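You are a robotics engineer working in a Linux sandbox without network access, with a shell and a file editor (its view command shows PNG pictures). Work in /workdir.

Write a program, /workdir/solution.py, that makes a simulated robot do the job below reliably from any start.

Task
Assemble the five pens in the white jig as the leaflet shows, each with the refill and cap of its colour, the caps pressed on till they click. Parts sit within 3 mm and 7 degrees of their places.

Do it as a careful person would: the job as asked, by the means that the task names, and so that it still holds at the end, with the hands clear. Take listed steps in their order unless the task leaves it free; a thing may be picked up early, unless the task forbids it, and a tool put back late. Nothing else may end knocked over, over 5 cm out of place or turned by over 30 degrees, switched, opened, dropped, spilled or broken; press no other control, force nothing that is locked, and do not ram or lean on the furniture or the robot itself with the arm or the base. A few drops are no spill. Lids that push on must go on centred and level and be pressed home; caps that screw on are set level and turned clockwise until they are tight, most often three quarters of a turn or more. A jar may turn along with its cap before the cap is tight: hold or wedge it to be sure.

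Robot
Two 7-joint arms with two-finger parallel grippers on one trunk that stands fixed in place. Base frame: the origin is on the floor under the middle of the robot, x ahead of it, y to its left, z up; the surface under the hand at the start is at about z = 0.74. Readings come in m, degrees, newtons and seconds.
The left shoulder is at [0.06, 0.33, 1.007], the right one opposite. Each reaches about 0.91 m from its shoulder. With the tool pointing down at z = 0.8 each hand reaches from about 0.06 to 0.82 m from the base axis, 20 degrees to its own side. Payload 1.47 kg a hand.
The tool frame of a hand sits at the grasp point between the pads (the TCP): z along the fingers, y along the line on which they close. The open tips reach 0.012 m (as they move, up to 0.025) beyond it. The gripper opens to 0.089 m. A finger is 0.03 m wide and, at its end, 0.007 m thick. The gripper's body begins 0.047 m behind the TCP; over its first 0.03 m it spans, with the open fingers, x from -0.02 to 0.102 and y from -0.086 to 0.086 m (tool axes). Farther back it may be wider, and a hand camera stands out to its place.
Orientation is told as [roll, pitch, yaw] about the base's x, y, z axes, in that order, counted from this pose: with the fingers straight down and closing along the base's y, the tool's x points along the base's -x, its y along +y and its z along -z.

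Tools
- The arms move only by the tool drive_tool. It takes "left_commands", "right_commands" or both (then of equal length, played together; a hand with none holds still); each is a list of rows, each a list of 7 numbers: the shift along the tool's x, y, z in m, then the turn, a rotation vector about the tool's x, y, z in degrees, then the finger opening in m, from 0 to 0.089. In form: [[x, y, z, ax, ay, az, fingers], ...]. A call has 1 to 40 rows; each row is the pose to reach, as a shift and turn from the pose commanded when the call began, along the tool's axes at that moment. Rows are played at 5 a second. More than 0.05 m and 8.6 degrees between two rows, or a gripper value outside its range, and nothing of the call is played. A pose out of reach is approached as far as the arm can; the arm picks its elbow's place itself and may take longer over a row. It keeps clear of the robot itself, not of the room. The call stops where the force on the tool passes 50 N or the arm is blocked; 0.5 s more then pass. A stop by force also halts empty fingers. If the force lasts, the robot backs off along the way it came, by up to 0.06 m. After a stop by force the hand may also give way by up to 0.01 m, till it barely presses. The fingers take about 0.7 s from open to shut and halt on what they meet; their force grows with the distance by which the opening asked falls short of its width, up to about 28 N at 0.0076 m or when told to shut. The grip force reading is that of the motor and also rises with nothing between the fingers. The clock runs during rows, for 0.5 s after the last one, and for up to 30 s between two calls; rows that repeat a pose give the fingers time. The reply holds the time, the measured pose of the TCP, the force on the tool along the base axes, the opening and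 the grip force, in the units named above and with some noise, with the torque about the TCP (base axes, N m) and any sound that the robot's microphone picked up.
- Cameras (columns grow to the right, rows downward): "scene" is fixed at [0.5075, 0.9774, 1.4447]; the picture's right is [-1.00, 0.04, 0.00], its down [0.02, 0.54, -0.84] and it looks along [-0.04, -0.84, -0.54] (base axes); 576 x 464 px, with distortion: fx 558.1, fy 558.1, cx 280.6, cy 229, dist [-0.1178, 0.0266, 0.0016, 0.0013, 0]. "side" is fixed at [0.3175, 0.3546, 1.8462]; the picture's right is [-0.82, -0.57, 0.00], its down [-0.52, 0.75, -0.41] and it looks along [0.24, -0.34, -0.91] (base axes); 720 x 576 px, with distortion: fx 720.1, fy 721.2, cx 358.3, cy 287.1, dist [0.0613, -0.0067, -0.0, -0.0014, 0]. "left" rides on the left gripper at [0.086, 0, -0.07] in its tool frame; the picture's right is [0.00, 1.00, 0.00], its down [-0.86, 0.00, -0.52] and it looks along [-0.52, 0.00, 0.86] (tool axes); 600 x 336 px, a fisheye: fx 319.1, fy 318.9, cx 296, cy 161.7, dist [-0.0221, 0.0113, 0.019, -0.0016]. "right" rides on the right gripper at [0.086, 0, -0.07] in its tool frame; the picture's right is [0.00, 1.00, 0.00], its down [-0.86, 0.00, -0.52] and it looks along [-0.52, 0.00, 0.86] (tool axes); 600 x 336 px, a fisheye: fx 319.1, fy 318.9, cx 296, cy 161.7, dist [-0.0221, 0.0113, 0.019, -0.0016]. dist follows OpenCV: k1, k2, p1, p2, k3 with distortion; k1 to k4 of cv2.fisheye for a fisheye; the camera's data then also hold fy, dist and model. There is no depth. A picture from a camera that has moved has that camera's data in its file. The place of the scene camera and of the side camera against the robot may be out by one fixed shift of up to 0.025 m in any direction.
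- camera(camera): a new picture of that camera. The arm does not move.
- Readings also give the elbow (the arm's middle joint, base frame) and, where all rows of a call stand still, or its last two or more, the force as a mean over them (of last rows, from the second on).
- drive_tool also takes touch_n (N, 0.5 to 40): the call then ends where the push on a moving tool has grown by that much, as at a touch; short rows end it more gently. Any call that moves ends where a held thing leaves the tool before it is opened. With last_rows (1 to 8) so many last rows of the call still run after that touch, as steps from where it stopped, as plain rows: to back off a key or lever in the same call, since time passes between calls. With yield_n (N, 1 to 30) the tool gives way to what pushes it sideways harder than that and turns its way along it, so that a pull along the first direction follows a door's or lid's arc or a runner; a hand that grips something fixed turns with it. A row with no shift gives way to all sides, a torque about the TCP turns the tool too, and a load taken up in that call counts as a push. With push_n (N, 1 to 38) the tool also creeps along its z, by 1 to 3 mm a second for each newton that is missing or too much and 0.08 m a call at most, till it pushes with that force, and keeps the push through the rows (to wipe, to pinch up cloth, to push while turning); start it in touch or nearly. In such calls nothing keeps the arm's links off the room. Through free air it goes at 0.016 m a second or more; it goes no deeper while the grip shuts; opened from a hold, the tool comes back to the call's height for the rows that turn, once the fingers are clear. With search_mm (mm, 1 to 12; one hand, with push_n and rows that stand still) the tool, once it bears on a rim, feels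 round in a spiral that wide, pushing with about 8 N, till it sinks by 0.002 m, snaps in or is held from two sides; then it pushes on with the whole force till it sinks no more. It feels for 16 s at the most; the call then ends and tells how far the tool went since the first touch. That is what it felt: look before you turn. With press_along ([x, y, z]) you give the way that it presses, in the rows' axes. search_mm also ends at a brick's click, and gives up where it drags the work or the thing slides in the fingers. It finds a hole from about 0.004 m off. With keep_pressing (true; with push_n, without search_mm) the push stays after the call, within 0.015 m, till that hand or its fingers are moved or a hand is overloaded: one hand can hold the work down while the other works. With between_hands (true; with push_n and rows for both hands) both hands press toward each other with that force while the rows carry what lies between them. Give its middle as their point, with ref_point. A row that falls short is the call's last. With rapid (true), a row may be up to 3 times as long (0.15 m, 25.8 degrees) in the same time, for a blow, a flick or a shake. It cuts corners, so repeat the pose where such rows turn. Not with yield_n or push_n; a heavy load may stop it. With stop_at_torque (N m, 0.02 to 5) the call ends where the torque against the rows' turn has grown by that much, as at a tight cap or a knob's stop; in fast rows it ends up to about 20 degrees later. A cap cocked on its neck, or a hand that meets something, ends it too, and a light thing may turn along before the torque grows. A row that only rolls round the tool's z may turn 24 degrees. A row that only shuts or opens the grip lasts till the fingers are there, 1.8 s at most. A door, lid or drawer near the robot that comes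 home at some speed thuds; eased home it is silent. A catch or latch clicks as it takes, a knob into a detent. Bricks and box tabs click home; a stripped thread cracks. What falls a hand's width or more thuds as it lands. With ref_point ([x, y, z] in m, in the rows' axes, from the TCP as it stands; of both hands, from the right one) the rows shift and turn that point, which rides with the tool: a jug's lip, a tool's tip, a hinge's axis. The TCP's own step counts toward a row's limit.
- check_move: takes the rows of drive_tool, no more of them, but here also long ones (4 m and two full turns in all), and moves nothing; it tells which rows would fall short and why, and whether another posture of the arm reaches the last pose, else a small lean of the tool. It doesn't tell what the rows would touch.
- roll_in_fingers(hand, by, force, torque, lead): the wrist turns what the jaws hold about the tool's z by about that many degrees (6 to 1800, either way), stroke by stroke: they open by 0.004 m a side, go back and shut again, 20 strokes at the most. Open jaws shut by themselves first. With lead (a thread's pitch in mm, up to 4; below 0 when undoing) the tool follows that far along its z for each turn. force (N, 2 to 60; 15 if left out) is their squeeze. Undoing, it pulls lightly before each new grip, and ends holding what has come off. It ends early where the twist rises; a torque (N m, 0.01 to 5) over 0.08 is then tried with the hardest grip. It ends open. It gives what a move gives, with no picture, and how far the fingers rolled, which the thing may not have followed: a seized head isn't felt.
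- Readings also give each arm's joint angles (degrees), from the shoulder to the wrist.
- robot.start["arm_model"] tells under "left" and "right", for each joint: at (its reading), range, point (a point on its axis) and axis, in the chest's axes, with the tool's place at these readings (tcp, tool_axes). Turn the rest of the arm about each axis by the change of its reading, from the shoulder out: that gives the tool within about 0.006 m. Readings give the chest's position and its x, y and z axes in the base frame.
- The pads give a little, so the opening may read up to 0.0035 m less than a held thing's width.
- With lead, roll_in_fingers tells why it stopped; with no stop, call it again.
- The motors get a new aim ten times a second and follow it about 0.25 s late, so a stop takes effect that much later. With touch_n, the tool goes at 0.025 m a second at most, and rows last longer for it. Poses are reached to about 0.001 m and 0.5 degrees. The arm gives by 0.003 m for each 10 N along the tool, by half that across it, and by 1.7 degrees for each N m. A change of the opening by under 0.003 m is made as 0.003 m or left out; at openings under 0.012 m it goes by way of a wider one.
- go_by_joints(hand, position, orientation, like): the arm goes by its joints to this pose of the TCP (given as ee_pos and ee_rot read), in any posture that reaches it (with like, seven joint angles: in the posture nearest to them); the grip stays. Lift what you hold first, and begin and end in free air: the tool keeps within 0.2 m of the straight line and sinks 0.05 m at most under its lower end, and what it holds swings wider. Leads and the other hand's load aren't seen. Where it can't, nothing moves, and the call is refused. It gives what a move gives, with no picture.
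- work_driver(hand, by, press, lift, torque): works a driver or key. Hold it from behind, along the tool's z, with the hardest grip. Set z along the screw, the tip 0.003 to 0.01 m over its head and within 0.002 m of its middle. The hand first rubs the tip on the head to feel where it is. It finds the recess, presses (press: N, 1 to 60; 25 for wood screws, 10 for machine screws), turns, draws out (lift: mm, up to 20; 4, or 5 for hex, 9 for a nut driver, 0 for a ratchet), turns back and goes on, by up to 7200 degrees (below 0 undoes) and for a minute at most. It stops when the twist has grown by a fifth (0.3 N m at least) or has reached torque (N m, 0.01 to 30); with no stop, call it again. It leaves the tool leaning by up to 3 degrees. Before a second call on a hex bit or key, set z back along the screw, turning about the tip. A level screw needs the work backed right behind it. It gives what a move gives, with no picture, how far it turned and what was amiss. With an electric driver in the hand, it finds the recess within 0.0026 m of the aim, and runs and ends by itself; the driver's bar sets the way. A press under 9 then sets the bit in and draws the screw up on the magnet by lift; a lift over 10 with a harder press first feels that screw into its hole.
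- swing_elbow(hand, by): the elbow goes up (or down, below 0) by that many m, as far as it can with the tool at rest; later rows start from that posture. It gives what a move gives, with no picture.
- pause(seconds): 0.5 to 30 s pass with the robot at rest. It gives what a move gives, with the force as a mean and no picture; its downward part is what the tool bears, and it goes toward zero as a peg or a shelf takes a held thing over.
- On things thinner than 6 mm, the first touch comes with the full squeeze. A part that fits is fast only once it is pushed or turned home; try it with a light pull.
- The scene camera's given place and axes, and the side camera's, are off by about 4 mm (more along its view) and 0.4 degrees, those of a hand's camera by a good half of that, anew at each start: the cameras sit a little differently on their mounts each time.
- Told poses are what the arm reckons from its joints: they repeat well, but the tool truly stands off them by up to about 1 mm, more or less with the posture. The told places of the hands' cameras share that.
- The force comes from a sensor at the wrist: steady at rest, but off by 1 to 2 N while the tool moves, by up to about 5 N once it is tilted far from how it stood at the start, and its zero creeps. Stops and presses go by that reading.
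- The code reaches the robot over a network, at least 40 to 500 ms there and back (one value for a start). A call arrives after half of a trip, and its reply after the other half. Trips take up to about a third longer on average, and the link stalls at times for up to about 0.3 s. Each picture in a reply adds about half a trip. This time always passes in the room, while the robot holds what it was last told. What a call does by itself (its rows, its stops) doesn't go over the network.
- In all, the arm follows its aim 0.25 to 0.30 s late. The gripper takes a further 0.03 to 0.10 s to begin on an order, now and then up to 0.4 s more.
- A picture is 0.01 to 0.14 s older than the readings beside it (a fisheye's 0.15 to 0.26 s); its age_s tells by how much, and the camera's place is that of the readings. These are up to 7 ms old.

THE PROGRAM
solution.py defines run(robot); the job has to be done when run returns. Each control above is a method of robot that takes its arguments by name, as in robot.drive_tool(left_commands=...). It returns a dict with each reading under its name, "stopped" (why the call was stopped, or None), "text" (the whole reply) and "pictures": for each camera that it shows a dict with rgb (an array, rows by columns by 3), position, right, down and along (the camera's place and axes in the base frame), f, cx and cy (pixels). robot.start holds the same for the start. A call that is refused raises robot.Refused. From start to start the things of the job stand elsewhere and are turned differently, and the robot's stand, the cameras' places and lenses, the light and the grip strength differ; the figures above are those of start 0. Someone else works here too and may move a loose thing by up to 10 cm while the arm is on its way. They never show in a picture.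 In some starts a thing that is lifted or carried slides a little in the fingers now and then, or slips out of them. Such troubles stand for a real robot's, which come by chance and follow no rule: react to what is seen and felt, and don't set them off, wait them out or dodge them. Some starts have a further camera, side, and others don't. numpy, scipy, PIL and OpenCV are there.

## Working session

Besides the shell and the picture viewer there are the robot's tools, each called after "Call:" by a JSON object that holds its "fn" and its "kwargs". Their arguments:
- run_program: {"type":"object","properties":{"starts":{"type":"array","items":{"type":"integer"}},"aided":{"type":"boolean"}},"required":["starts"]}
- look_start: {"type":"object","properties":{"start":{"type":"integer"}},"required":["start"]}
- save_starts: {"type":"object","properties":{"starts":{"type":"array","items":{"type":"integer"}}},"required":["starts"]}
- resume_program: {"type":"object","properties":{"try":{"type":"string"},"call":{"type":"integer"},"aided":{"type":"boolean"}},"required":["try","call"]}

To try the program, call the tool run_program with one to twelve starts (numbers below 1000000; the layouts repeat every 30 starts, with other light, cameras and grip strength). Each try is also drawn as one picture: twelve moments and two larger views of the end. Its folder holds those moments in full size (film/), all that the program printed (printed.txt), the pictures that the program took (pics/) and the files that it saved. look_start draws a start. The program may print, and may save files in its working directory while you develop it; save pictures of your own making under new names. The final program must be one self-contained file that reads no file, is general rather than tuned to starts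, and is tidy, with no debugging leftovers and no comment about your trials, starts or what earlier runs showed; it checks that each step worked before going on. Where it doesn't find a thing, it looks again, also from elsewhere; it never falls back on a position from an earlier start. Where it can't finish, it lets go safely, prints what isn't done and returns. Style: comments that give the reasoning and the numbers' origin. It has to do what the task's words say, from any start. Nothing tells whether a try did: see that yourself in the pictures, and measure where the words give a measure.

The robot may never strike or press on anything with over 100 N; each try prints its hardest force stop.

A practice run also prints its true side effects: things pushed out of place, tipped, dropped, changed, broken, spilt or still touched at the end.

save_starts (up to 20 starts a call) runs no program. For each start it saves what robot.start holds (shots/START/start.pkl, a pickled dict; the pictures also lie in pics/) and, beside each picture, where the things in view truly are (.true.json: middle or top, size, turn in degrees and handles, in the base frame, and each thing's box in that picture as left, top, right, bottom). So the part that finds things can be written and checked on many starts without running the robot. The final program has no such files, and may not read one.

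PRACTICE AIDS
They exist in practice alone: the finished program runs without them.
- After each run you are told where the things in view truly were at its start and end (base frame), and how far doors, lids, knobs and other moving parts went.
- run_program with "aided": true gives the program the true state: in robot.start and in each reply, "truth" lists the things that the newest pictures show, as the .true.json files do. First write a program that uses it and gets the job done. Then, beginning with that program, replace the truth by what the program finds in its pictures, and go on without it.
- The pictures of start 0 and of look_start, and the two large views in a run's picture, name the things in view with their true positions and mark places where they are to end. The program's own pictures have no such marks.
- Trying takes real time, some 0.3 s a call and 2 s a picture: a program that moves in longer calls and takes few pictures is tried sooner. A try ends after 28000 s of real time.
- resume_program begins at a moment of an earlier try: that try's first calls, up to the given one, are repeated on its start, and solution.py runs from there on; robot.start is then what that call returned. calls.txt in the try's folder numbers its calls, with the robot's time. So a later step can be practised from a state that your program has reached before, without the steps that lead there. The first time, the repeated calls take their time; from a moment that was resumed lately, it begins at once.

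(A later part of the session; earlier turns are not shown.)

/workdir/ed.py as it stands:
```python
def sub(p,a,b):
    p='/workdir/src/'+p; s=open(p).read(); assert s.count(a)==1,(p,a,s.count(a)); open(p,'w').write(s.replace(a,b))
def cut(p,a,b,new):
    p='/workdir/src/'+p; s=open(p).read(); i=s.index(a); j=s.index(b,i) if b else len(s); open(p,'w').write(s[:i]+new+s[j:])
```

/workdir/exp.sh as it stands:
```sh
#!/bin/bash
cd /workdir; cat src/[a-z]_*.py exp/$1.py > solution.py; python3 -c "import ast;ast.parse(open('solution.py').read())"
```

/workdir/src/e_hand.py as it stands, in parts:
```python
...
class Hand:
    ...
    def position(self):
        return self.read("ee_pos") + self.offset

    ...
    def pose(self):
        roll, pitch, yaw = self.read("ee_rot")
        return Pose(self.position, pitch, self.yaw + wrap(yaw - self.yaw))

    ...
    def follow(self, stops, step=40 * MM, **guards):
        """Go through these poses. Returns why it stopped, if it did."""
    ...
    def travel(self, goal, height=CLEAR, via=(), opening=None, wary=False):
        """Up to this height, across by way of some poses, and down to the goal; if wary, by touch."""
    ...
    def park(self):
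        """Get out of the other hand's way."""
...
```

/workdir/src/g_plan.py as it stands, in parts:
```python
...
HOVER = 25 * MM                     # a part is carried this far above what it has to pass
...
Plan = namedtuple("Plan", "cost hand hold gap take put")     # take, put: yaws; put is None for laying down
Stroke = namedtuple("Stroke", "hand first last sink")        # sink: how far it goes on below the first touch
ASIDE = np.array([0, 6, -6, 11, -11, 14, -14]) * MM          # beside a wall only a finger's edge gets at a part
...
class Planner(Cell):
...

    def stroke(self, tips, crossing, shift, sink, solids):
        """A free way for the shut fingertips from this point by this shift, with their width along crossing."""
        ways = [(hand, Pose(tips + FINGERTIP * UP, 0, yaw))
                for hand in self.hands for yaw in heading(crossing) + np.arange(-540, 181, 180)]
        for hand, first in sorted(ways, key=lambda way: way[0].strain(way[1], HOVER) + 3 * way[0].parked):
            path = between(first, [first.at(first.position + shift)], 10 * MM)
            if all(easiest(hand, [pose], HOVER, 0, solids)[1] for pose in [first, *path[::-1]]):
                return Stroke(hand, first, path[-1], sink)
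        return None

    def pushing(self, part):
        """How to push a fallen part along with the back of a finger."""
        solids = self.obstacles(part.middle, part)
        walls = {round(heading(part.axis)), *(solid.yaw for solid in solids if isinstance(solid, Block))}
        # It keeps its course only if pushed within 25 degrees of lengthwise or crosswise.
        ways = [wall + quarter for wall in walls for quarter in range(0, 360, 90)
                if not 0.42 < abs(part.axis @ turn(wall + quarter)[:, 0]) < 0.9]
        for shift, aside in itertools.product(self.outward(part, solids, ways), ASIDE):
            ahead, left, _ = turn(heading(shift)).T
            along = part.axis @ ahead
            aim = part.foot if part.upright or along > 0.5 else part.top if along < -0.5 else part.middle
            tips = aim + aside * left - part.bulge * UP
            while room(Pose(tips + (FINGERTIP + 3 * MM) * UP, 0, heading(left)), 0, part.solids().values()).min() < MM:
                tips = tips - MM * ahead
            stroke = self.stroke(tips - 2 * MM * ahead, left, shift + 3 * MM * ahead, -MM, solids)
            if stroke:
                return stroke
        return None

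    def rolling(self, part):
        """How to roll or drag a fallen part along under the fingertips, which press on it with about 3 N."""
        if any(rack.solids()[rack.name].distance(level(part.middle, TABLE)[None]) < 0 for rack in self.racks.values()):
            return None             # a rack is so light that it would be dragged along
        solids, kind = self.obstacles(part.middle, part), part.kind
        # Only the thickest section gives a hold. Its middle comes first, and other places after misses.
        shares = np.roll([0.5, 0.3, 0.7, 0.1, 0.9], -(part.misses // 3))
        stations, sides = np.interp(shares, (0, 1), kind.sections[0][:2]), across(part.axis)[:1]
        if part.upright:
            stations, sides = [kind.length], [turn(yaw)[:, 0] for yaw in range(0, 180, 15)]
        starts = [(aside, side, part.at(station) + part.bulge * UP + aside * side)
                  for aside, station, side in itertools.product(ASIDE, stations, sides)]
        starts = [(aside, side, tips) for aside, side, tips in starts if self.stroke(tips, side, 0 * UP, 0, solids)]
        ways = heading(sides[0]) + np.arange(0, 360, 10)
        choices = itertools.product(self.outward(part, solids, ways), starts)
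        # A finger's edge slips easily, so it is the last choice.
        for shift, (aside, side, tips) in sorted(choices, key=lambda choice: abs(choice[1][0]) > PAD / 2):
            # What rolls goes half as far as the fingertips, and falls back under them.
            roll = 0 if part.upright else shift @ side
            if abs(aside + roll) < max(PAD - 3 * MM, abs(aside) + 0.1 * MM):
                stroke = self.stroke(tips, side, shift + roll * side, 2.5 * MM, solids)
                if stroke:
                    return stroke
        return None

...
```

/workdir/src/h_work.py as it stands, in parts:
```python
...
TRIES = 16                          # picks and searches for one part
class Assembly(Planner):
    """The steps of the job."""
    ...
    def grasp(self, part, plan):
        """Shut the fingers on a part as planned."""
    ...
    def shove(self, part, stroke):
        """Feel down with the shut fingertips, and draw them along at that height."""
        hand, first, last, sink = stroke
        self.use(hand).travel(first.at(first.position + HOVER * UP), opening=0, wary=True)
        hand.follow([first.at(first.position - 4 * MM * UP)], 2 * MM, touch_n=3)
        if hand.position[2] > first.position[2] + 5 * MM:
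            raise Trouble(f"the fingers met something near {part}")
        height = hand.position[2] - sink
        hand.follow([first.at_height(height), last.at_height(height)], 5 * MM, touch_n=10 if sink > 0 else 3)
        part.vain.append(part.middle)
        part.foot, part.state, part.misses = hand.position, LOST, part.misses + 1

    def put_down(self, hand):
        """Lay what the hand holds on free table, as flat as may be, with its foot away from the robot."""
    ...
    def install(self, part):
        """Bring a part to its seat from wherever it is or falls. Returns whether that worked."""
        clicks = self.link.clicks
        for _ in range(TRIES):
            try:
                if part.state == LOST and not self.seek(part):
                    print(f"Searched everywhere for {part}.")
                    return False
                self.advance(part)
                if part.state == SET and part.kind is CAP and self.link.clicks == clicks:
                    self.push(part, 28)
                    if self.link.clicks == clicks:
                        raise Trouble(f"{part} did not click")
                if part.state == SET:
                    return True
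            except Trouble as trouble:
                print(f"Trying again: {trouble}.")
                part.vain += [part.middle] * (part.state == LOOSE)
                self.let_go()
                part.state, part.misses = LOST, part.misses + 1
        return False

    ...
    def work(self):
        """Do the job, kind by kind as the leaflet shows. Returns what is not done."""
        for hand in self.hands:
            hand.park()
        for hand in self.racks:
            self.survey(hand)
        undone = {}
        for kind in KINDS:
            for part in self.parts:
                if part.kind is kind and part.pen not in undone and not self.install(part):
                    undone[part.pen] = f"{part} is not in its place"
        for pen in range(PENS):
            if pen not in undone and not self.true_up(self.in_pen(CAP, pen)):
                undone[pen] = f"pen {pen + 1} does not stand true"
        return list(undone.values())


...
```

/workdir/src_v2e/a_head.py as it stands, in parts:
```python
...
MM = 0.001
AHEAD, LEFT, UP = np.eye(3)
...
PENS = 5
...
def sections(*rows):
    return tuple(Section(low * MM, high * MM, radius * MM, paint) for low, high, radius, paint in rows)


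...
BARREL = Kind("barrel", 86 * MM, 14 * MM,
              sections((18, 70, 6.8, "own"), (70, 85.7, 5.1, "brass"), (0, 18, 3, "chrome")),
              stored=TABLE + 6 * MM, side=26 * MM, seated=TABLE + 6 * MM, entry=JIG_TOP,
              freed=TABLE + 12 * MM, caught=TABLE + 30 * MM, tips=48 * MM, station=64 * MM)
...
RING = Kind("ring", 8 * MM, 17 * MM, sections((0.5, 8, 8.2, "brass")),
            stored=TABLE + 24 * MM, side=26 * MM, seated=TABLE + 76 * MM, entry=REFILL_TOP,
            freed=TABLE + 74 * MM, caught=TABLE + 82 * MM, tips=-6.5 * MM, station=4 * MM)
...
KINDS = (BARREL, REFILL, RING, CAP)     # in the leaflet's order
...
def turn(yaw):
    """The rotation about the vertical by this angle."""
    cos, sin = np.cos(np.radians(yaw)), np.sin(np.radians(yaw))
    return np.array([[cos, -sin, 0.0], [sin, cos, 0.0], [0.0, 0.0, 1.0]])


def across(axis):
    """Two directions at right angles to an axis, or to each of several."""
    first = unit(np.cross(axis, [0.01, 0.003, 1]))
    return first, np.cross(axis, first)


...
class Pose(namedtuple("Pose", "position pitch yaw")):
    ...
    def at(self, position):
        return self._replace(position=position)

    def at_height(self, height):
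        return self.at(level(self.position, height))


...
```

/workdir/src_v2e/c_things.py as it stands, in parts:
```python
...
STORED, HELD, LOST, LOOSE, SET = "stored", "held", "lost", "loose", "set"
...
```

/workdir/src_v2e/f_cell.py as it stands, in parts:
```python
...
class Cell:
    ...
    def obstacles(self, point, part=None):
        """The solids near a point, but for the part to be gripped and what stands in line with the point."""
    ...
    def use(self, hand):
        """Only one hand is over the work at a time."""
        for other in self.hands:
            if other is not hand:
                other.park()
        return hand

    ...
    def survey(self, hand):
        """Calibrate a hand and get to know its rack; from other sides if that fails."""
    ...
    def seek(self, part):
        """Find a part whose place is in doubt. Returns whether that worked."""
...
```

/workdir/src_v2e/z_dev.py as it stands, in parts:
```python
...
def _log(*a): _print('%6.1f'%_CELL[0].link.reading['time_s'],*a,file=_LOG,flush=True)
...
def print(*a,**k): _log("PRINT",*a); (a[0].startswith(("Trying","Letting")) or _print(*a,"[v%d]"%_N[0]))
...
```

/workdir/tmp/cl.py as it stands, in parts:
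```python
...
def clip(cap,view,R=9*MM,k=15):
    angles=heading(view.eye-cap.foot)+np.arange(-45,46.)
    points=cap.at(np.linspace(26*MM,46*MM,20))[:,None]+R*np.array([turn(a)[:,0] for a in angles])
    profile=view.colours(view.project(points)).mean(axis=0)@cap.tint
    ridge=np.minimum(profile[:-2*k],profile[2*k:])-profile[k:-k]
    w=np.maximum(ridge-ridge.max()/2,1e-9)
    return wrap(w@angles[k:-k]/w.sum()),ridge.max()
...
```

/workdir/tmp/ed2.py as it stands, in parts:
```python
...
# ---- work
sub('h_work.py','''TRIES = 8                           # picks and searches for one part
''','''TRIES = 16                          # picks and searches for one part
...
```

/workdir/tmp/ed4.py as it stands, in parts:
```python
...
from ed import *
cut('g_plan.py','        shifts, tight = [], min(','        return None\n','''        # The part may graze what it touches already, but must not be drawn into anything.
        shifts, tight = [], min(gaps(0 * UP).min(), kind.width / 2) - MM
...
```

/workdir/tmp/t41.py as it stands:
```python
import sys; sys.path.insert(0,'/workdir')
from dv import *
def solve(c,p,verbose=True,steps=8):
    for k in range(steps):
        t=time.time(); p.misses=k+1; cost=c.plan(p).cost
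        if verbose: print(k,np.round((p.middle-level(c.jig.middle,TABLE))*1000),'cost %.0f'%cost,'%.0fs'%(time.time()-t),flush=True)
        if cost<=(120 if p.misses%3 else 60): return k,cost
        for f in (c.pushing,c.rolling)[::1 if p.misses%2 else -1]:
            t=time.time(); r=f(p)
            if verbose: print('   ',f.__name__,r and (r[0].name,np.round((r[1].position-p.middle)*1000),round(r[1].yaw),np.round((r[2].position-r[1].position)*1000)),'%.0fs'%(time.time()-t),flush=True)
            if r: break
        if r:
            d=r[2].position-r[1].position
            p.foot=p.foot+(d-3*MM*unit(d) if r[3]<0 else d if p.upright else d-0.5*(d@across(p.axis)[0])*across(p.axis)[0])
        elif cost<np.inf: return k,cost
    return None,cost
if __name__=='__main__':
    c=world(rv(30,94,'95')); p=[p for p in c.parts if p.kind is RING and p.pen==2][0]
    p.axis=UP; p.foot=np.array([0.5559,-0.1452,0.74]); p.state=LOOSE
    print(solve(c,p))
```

```bash
cd /workdir && grep -h -B1 "'touch_n': 10" runs/02[5-9]*/log.txt runs/030*/log.txt | grep -v "^--" | sed 's/J \[.*\]  */ /' | cut -c1-170 | head -40; grep -n "125.9 s\|124.6 s" -A3 runs/031_start95/calls.txt | head; ls runs/031_start95
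```

```text
 454.8    drive dr 17 {'touch_n': 3} [0.5927, -0.0233, 0.7643] [-0.1, 0.0, 0.6] F [-0.1, -0.1, 0.6] op 0.0  stopped in row 16 (right hand): the force on the tool changed 
 458.0    drive dr 19 {'touch_n': 10} [0.5923, 0.0238, 0.7668] [-0.1, 0.0, 0.2] F [-0.9, -0.3, 3.9] op 0.0  stopped in row 13 (right hand): the force on the tool changed 
 802.3    drive dr 17 {'touch_n': 3} [0.5612, 0.1034, 0.7735] [-0.4, 0.0, -145.5] F [-0.4, 0.0, 0.0] op 0.0  stopped in row 14 (left hand): the force on the tool changed 
 804.1    drive dr 6 {'touch_n': 10} [0.5665, 0.1149, 0.7718] [0.2, 0.2, -146.0] F [-0.3, -0.2, -0.2] op 0.0  
1113.6    drive dr 17 {'touch_n': 3} [0.5612, 0.1041, 0.7727] [-0.1, 0.3, -145.9] F [-0.8, -0.1, -0.1] op 0.0  stopped in row 13 (left hand): the force on the tool change
1114.7    drive dr 6 {'touch_n': 10} [0.5623, 0.1044, 0.7723] [0.1, -0.2, -145.9] F [-0.3, 1.8, 1.2] op 0.0  stopped in row 3 (left hand): the force on the tool changed b
1731.0    drive dr 17 {'touch_n': 3} [0.5615, 0.104, 0.7726] [0.2, -0.3, -146.0] F [-0.7, 0.5, 0.4] op 0.0  stopped in row 14 (left hand): the force on the tool changed b
1732.9    drive dr 6 {'touch_n': 10} [0.5674, 0.1146, 0.7702] [0.0, 0.2, -146.0] F [-0.7, 0.2, 0.3] op 0.0  
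 286.3    drive dr 17 {'touch_n': 3} [0.5596, 0.0649, 0.7779] [0.1, -0.1, -77.8] F [-0.2, -0.3, 0.4] op 0.0  stopped in row 15 (left hand): the force on the tool changed 
 291.9    drive dr 24 {'touch_n': 10} [0.4708, 0.011, 0.775] [0.1, -0.1, -77.8] F [-0.2, -0.3, -0.3] op 0.0  
 353.8    drive dr 17 {'touch_n': 3} [0.5585, 0.0641, 0.7777] [0.2, 0.0, -79.0] F [-0.2, -0.4, 0.4] op 0.0  stopped in row 16 (left hand): the force on the tool changed b
 359.5    drive dr 24 {'touch_n': 10} [0.4694, 0.0124, 0.7752] [0.1, 0.0, -79.0] F [-0.3, -0.5, -0.3] op 0.0  
 749.5    drive dr 17 {'touch_n': 3} [0.5582, 0.0645, 0.778] [0.0, -0.1, -80.2] F [0.3, -0.1, -0.2] op 0.0  stopped in row 16 (right hand): the force on the tool changed 
 755.2    drive dr 24 {'touch_n': 10} [0.4676, 0.0127, 0.7757] [0.1, -0.1, -80.2] F [0.2, 0.0, -0.4] op 0.0  
 838.8    drive dr 17 {'touch_n': 3} [0.5568, 0.0632, 0.778] [0.2, 0.0, -79.9] F [0.2, 0.0, 1.2] op 0.0  stopped in row 16 (left hand): the force on the tool changed by a
 840.5    drive dr 24 {'touch_n': 10} [0.5528, 0.0612, 0.7776] [0.5, -0.1, -79.8] F [0.0, 0.0, 3.2] op 0.0  stopped in row 4 (left hand): the force on the tool changed by
1304.5    drive dr 17 {'touch_n': 3} [0.5584, 0.064, 0.778] [0.4, 0.0, -81.3] F [0.4, 0.0, -0.1] op 0.0  stopped in row 15 (right hand): the force on the tool changed by 
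1310.1    drive dr 24 {'touch_n': 10} [0.4674, 0.0148, 0.7755] [-0.3, -0.1, -81.2] F [0.1, 0.0, -0.5] op 0.0  
1394.2    drive dr 17 {'touch_n': 3} [0.5581, 0.0638, 0.7779] [0.2, 0.3, -80.9] F [0.7, -0.7, 1.9] op 0.0  stopped in row 16 (left hand): the force on the tool changed by
1399.8    drive dr 24 {'touch_n': 10} [0.4668, 0.0153, 0.7757] [-0.1, -0.1, -80.9] F [0.8, -0.6, 1.4] op 0.0  
1870.4    drive dr 17 {'touch_n': 3} [0.5577, 0.0645, 0.778] [-0.1, -0.1, -82.2] F [0.2, -0.1, 0.0] op 0.0  stopped in row 15 (right hand): the force on the tool changed 
1876.1    drive dr 24 {'touch_n': 10} [0.4644, 0.0156, 0.7749] [0.1, 0.0, -82.2] F [0.1, -0.2, -0.8] op 0.0  
1961.0    drive dr 17 {'touch_n': 3} [0.5569, 0.063, 0.7778] [0.0, -0.2, -82.3] F [1.4, -1.0, 0.9] op 0.0  stopped in row 16 (left hand): the force on the tool changed by
1966.8    drive dr 24 {'touch_n': 10} [0.4648, 0.0165, 0.7752] [0.0, -0.2, -82.3] F [1.3, -1.1, 0.5] op 0.0  
2383.3    drive dr 17 {'touch_n': 3} [0.5813, 0.0605, 0.7781] [0.0, 0.1, -82.9] F [-0.2, -0.3, -0.2] op 0.0  stopped in row 16 (right hand): the force on the tool changed
2390.8    drive dr 33 {'touch_n': 10} [0.4352, 0.0424, 0.7749] [0.0, 0.1, -82.9] F [-0.1, 0.2, -0.6] op 0.0  
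 436.0    drive dr 17 {'touch_n': 3} [0.7093, 0.1413, 0.7642] [0.4, 0.1, -64.8] F [0.3, 0.3, 0.4] op 0.0  stopped in row 16 (left hand): the force on the tool changed by 
 438.7    drive dr 10 {'touch_n': 10} [0.6797, 0.1272, 0.7674] [0.1, -0.1, -65.2] F [1.9, 1.4, 2.5] op 0.0  
1149.9    drive dr 18 {'touch_n': 3} [0.4745, 0.1255, 0.7653] [0.0, 0.1, -8.1] F [-0.2, 0.6, -0.3] op 0.0  stopped in row 16 (right hand): the force on the tool changed b
1156.2    drive dr 27 {'touch_n': 10} [0.4586, 0.0086, 0.7661] [0.0, 0.1, -7.6] F [-0.2, 0.9, 0.1] op 0.0  
1219.4    drive dr 17 {'touch_n': 3} [0.4781, -0.0042, 0.7777] [-0.3, -0.2, 16.7] F [-0.4, 0.9, 0.6] op 0.0  stopped in row 16 (right hand): the force on the tool changed
1221.1    drive dr 30 {'touch_n': 10} [0.4786, 0.0003, 0.7779] [0.1, -0.3, 16.5] F [-0.4, 0.6, -0.2] op 0.0  stopped in row 4 (right hand): the force on the tool changed 
1290.0    drive dr 17 {'touch_n': 3} [0.478, -0.0034, 0.7778] [-0.1, -0.1, 16.2] F [-0.4, 0.7, 0.5] op 0.0  stopped in row 16 (right hand): the force on the tool changed 
1296.9    drive dr 30 {'touch_n': 10} [0.4413, 0.1212, 0.775] [-0.2, -0.1, 16.2] F [-0.3, 0.6, -0.3] op 0.0  
1370.8    drive dr 17 {'touch_n': 3} [0.4781, -0.0005, 0.7777] [-0.3, -0.2, 13.4] F [-0.3, 0.8, 0.4] op 0.0  stopped in row 16 (right hand): the force on the tool changed
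1378.7    drive dr 34 {'touch_n': 10} [0.4422, 0.1464, 0.7753] [-0.1, -0.1, 13.6] F [-0.4, 0.6, 0.2] op 0.0  
1380.6    drive dr 5 {'touch_n': 10} [0.4389, 0.16, 0.7753] [-0.1, -0.1, 13.6] F [-0.4, 0.8, 0.2] op 0.0  
 937.3    drive dr 17 {'touch_n': 3} [0.631, -0.0503, 0.8112] [0.1, 0.0, -126.3] F [0.1, 0.9, 0.5] op 0.0  
 940.1    drive dr 10 {'touch_n': 10} [0.6059, -0.0317, 0.815] [0.3, -0.1, -125.9] F [2.1, -1.0, 5.5] op 0.0  
1148.0    drive dr 17 {'touch_n': 3} [0.5999, -0.217, 0.7928] [-0.3, -0.2, -67.8] F [1.3, 0.5, 0.7] op 0.0  stopped in row 15 (right hand): the force on the tool changed 
58:58 124.6 s drive_tool
59:59 125.9 s drive_tool
60-60 129.0 s drive_tool
61-61 132.2 s drive_tool
62-62 132.4 s camera
calls.txt
film
film.png
log.txt
pics
printed.txt
solution.py
v001.pkl
v002.pkl
v003.pkl
v004.pkl
v005.pkl
v006.pkl
v007.pkl
v008.pkl
v009.pkl
v010.pkl
v011.pkl
v012.pkl
v013.pkl
v014.pkl
v015.pkl
v016.pkl
v017.pkl
v018.pkl
v019.pkl
v020.pkl
v021.pkl
v022.pkl
v023.pkl
v024.pkl
v025.pkl
v026.pkl
v027.pkl
v028.pkl
v029.pkl
v030.pkl
v031.pkl
v032.pkl
v033.pkl
v034.pkl
v035.pkl
v036.pkl
v037.pkl
v038.pkl
v039.pkl
v040.pkl
v041.pkl
v042.pkl
v043.pkl
v044.pkl
v045.pkl
v046.pkl
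v047.pkl
v048.pkl
v049.pkl
v050.pkl
v051.pkl
v052.pkl
v053.pkl
v054.pkl
v055.pkl
v056.pkl
v057.pkl
v058.pkl
v059.pkl
v060.pkl
v061.pkl
v062.pkl
v063.pkl
v064.pkl
v065.pkl
v066.pkl
v067.pkl
v068.pkl
v069.pkl
v070.pkl
v071.pkl
v072.pkl
v073.pkl
v074.pkl
v075.pkl
v076.pkl
v077.pkl
v078.pkl
v079.pkl
v080.pkl
v081.pkl
v082.pkl
v083.pkl
v084.pkl
v085.pkl
v086.pkl
v087.pkl
v088.pkl
v089.pkl
v090.pkl
v091.pkl
v092.pkl
v093.pkl
v094.pkl
v095.pkl
v096.pkl
v097.pkl
v098.pkl
v099.pkl
v100.pkl
v101.pkl
v102.pkl
v103.pkl
v104.pkl
v105.pkl
v106.pkl
v107.pkl
v108.pkl
v109.pkl
v110.pkl
v111.pkl
v112.pkl
v113.pkl
v114.pkl
v115.pkl
v116.pkl
v117.pkl
v118.pkl
v119.pkl
v120.pkl
v121.pkl
v122.pkl
v123.pkl
v124.pkl
v125.pkl
v126.pkl
v127.pkl
v128.pkl
v129.pkl
v130.pkl
v131.pkl
v132.pkl
v133.pkl
v134.pkl
v135.pkl
v136.pkl
v137.pkl
v138.pkl
v139.pkl
v140.pkl
v141.pkl
v142.pkl
v143.pkl
v144.pkl
v145.pkl
v146.pkl
v147.pkl
```

```bash
cd /workdir && cat > exp/e5.py <<'E'
def _shove(self, part, stroke, N):
    hand, first, last, sink = stroke
    self.use(hand).travel(first.at(first.position + HOVER * UP), opening=0, wary=True)
    hand.follow([first.at(first.position - 4 * MM * UP)], 2 * MM, touch_n=3)
    height = hand.position[2]
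    s=hand.follow([last.at_height(height)], 5 * MM, touch_n=10, push_n=N)
    _log(self.link.reading['text'])
    part.foot, part.state = hand.position, LOST
    return s
def _w5(self):
    for hand in self.hands: hand.park()
    for hand in self.racks: self.survey(hand)
    for part in ([p for p in self.parts if p.kind is RING][0],[p for p in self.parts if p.kind is BARREL][0]):
        plan=self.plan(part); self.grasp(part,plan); plan.hand.held,part.state=part,HELD
        self.put_down(plan.hand); self.seek(part)
        for k,(yaw,aside,way,d,N) in enumerate([(135,0,30,0.04,3),(0,6,180,0.04,3),(90,10,90,0.06,3),(45,-12,270,0.04,2),(20,-6,270,0.06,4)]):
            try:
                m=part.middle; side=turn(yaw)[:,0]; shift=d*turn(way)[:,0]; tips=part.top; roll=0
                if not part.upright:
                    side=across(part.axis)[0]; tips=part.at(np.mean(part.kind.sections[0][:2]))+part.bulge*UP; roll=np.clip(shift@side,-0.012,0.012); shift=shift+(roll-shift@side)*side; aside=-roll*500
                s=self.stroke(tips+aside*MM*side,side,shift+roll*side,2.5*MM,self.obstacles(part.middle,part))
                if not s: print('no stroke',k); continue
                st=_shove(self,part,s,N)
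                self.seek(part); print('drag',part.kind.name,yaw,round(aside),N,np.round(shift*1000),'->',np.round((part.middle-m)*1000),part.axis.round(2),st)
            except Trouble as t: print('T',t); part.state=LOST; self.seek(part)
        if part.kind is RING: self.install(part) if 0 else None
    return []
Assembly.work=_w5
E
./exp.sh e5
```

```text
(no output)
```

Call:
{"fn": "run_program", "kwargs": {"starts": [95,91], "aided": true}}

```text
start 95: the program ran to its end; ended at 918 s after 370 calls; force stops 0; side effects: none; picture: runs/032_start95/film.png
truly, at the start (base frame, m): pen barrel middle [0.641, 0.195, 0.789], turned -102.0 degrees; pen refill middle [0.552, 0.159, 0.795], turned -102.0 degrees; centre ring middle [0.507, -0.191, 0.768], turned -91.0 degrees; pen barrel middle [0.523, 0.219, 0.789], turned -102.0 degrees; pen refill middle [0.67, 0.135, 0.795], turned -102.0 degrees; centre ring middle [0.547, -0.192, 0.768], turned -91.0 degrees; pen barrel middle [0.68, 0.187, 0.789], turned -102.0 degrees; pen refill middle [0.591, 0.151, 0.795], turned -102.0 degrees; centre ring middle [0.587, -0.193, 0.768], turned -91.0 degrees; pen barrel middle [0.562, 0.211, 0.789], turned -102.0 degrees; pen refill middle [0.512, 0.167, 0.795], turned -102.0 degrees; centre ring middle [0.627, -0.194, 0.768], turned -91.0 degrees; pen barrel middle [0.601, 0.203, 0.789], turned -102.0 degrees; pen refill middle [0.631, 0.143, 0.795], turned -102.0 degrees; centre ring middle [0.667, -0.194, 0.768], turned -91.0 degrees; pen cap middle [0.588, -0.245, 0.784], turned -91.0 degrees
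truly, at the end (base frame, m): pen barrel middle [0.641, 0.195, 0.789], turned -102.0 degrees; pen refill middle [0.552, 0.159, 0.795], turned -102.0 degrees; centre ring middle [0.378, -0.038, 0.744], turned -38.0 degrees; pen barrel middle [0.391, 0.047, 0.747], turned 91.0 degrees; pen refill middle [0.669, 0.135, 0.795], turned -102.0 degrees; centre ring middle [0.547, -0.192, 0.768], turned -91.0 degrees; pen barrel middle [0.68, 0.187, 0.789], turned -102.0 degrees; pen refill middle [0.591, 0.151, 0.795], turned -102.0 degrees; centre ring middle [0.587, -0.193, 0.768], turned -91.0 degrees; pen barrel middle [0.562, 0.211, 0.789], turned -102.0 degrees; pen refill middle [0.512, 0.167, 0.795], turned -102.0 degrees; centre ring middle [0.627, -0.194, 0.768], turned -91.0 degrees; pen barrel middle [0.601, 0.203, 0.789], turned -102.0 degrees; pen refill middle [0.631, 0.143, 0.795], turned -102.0 degrees; centre ring middle [0.667, -0.194, 0.768], turned -91.0 degrees; pen cap middle [0.588, -0.245, 0.784], turned -91.0 degrees
drag ring 135 0 3 [35. 20.  0.] -> [13.  8.  0.] [-0.  0.  1.] None [v36]
drag ring 0 6 3 [-40.   0.   0.] -> [-19.   2.   0.] [ 0. -0.  1.] None [v44]
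drag ring 90 10 3 [ 0. 60.  0.] -> [ 3. 12.  0.] [-0.  0.  1.] None [v52]
drag ring 45 -12 2 [ -0. -40.   0.] -> [ 0. -4.  0.] [0. 0. 1.] stopped in row 4 (left hand): the force on the tool changed by as much as was asked; the commanded pose now lies on the row's line, as far along as the tool got [v60]
drag ring 20 -6 4 [ -0. -60.   0.] -> [  4. -36.   0.] [ 0. -0.  1.] stopped in row 11 (right hand): the force on the tool changed by as much as was asked; the commanded pose now lies on the row's line, as far along as the tool got [v68]
drag barrel 135 -6 3 [35. 12.  0.] -> [ 4.  0. -0.] [-1.   -0.01 -0.  ] stopped in row 4 (left hand): the force on the tool changed by as much as was asked; the commanded pose now lies on the row's line, as far along as the tool got [v86]
drag barrel 0 0 3 [-40.   0.   0.] -> [-17.  -2.  -0.] [-1.   -0.01 -0.  ] None [v94]
drag barrel 90 -6 3 [ 1. 12.  0.] -> [ 0. 15.  1.] [-1.   -0.01 -0.  ] None [v102]
drag barrel 45 6 2 [ -0. -12.  -0.] -> [ -0. -12.  -1.] [-1.   -0.01  0.  ] None [v110]
drag barrel 20 6 4 [ -1. -12.  -0.] -> [  0. -14.   0.] [-1.   -0.01 -0.  ] None [v118]
All five pens are assembled. [v118]

start 91: the program ran to its end; ended at 941 s after 368 calls; force stops 0; side effects: none; picture: runs/032_start91/film.png
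truly, at the start (base frame, m): pen barrel middle [0.633, 0.294, 0.789], turned -88.0 degrees; pen refill middle [0.555, 0.238, 0.795], turned -88.0 degrees; centre ring middle [0.567, -0.097, 0.768], turned -90.0 degrees; pen barrel middle [0.513, 0.29, 0.789], turned -88.0 degrees; pen refill middle [0.675, 0.242, 0.795], turned -88.0 degrees; centre ring middle [0.607, -0.097, 0.768], turned -90.0 degrees; pen barrel middle [0.673, 0.295, 0.789], turned -88.0 degrees; pen refill middle [0.595, 0.239, 0.795], turned -88.0 degrees; centre ring middle [0.647, -0.097, 0.768], turned -90.0 degrees; pen barrel middle [0.553, 0.291, 0.789], turned -88.0 degrees; pen refill middle [0.515, 0.237, 0.795], turned -88.0 degrees; centre ring middle [0.687, -0.097, 0.768], turned -90.0 degrees; pen barrel middle [0.593, 0.292, 0.789], turned -88.0 degrees; pen refill middle [0.636, 0.241, 0.795], turned -88.0 degrees; centre ring middle [0.727, -0.096, 0.768], turned -90.0 degrees; pen cap middle [0.649, -0.149, 0.784], turned -90.0 degrees
truly, at the end (base frame, m): pen barrel middle [0.633, 0.294, 0.789], turned -88.0 degrees; pen refill middle [0.555, 0.238, 0.795], turned -88.0 degrees; centre ring middle [0.486, 0.07, 0.748], turned -169.0 degrees; pen barrel middle [0.497, -0.01, 0.747], turned 90.0 degrees; pen refill middle [0.675, 0.242, 0.795], turned -88.0 degrees; centre ring middle [0.607, -0.097, 0.768], turned -90.0 degrees; pen barrel middle [0.673, 0.295, 0.789], turned -88.0 degrees; pen refill middle [0.595, 0.239, 0.795], turned -88.0 degrees; centre ring middle [0.647, -0.097, 0.768], turned -90.0 degrees; pen barrel middle [0.553, 0.291, 0.789], turned -88.0 degrees; pen refill middle [0.515, 0.237, 0.795], turned -88.0 degrees; centre ring middle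 [0.687, -0.097, 0.768], turned -90.0 degrees; pen barrel middle [0.593, 0.292, 0.789], turned -88.0 degrees; pen refill middle [0.636, 0.241, 0.795], turned -88.0 degrees; centre ring middle [0.727, -0.096, 0.768], turned -90.0 degrees; pen cap middle [0.649, -0.149, 0.784], turned -90.0 degrees
drag ring 135 0 3 [35. 20.  0.] -> [10.  5.  0.] [ 0. -0.  1.] None [v36]
drag ring 0 6 3 [-40.   0.   0.] -> [-18.  -1.   0.] [ 0. -0.  1.] None [v44]
drag ring 90 10 3 [ 0. 60.  0.] -> [ 6. 12.  0.] [0. 0. 1.] None [v52]
drag ring 45 -12 2 [ -0. -40.   0.] -> [ 4. -5.  0.] [-0. -0.  1.] None [v60]
drag ring 20 -6 4 [ -0. -60.   0.] -> [  3. -24.   4.] [ 0.18 -0.98  0.  ] None [v68]
drag barrel 135 -6 3 [35. 12.  0.] -> [6. 4. 0.] [-1.  0. -0.] stopped in row 8 (left hand): the force on the tool changed by as much as was asked; the commanded pose now lies on the row's line, as far along as the tool got [v86]
drag barrel 0 0 3 [-40.   0.   0.] -> [-13.  -1.  -0.] [-1. -0. -0.] None [v94]
drag barrel 90 -6 3 [ 0. 12.  0.] -> [0. 8. 0.] [-1.  0. -0.] None [v102]
drag barrel 45 6 2 [  0. -12.  -0.] -> [  0. -17.  -0.] [-1.  0. -0.] None [v110]
drag barrel 20 6 4 [  0. -12.  -0.] -> [ 0. -7.  0.] [-1.  0. -0.] None [v118]
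All five pens are assembled. [v118]
```

```bash
cd /workdir && python3 - <<'E'
from ed import *
sub('g_plan.py','''Stroke = namedtuple("Stroke", "hand first last sink")        # sink: how far it goes on below the first touch''',
 '''Stroke = namedtuple("Stroke", "hand first last on_top")      # the fingertips are on top of the part, or behind it''')
sub('g_plan.py','def stroke(self, tips, crossing, shift, sink, solids):','def stroke(self, tips, crossing, shift, on_top, solids):')
sub('g_plan.py','return Stroke(hand, first, path[-1], sink)','return Stroke(hand, first, path[-1], on_top)')
sub('g_plan.py','shift + 3 * MM * ahead, -MM, solids)','shift + 3 * MM * ahead, False, solids)')
sub('g_plan.py','self.stroke(tips, side, 0 * UP, 0, solids)]','self.stroke(tips, side, 0 * UP, True, solids)]')
sub('g_plan.py','shift + roll * side, 2.5 * MM, solids)','shift + roll * side, True, solids)')
sub('g_plan.py','"""How to roll or drag a fallen part along under the fingertips, which press on it with about 3 N."""','"""How to roll or drag a fallen part along under the fingertips."""')
sub('h_work.py','hand, first, last, sink = stroke','hand, first, last, on_top = stroke')
sub('h_work.py','''        height = hand.position[2] - sink
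        hand.follow([first.at_height(height), last.at_height(height)], 5 * MM, touch_n=10 if sink > 0 else 3)
''','''        if on_top:
            hand.follow([last.at_height(hand.position[2])], 5 * MM, push_n=3, touch_n=20)
        else:                       # just clear of the table, and so gently that a rack stops it
            hand.follow([pose.at_height(hand.position[2] + MM) for pose in (first, last)], 5 * MM, touch_n=3)
''')
sub('h_work.py','''        clicks = self.link.clicks
        for _ in range(TRIES):
''','''        clicks, part.misses = self.link.clicks, 0
        for _ in range(TRIES):
''')
cut('h_work.py','        undone = {}\n        for kind in KINDS:','        for pen in range(PENS):\n            if pen not in undone','''        for _ in range(2):          # a part that was hidden or hemmed in may be free once the racks are empty
            undone = {}
            for part in sorted(self.parts, key=lambda part: KINDS.index(part.kind)):
                if part.state != SET and part.pen not in undone and not self.install(part):
                    undone[part.pen] = f"{part} is not in its place"
''')
E
awk 'length>120' src/[a-y]_*.py; sed -i 's/if r\[3\]<0 else d if/if not r[3] else 0.4*d if/; s/0.4\*d if p.upright/min(0.4,0.015\/np.linalg.norm(d))*d if p.upright/' tmp/t41.py; python3 tmp/t41.py; ./exp.sh e3
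```

```text
0 [  18. -125.    4.] cost inf 19s
    pushing None 4s
    rolling ('right', array([ 4., -4., 29.]), -225, array([86., 49.,  0.])) 6s
1 [  31. -118.    4.] cost 24 14s
(1, np.float64(24.153089052931982))
```

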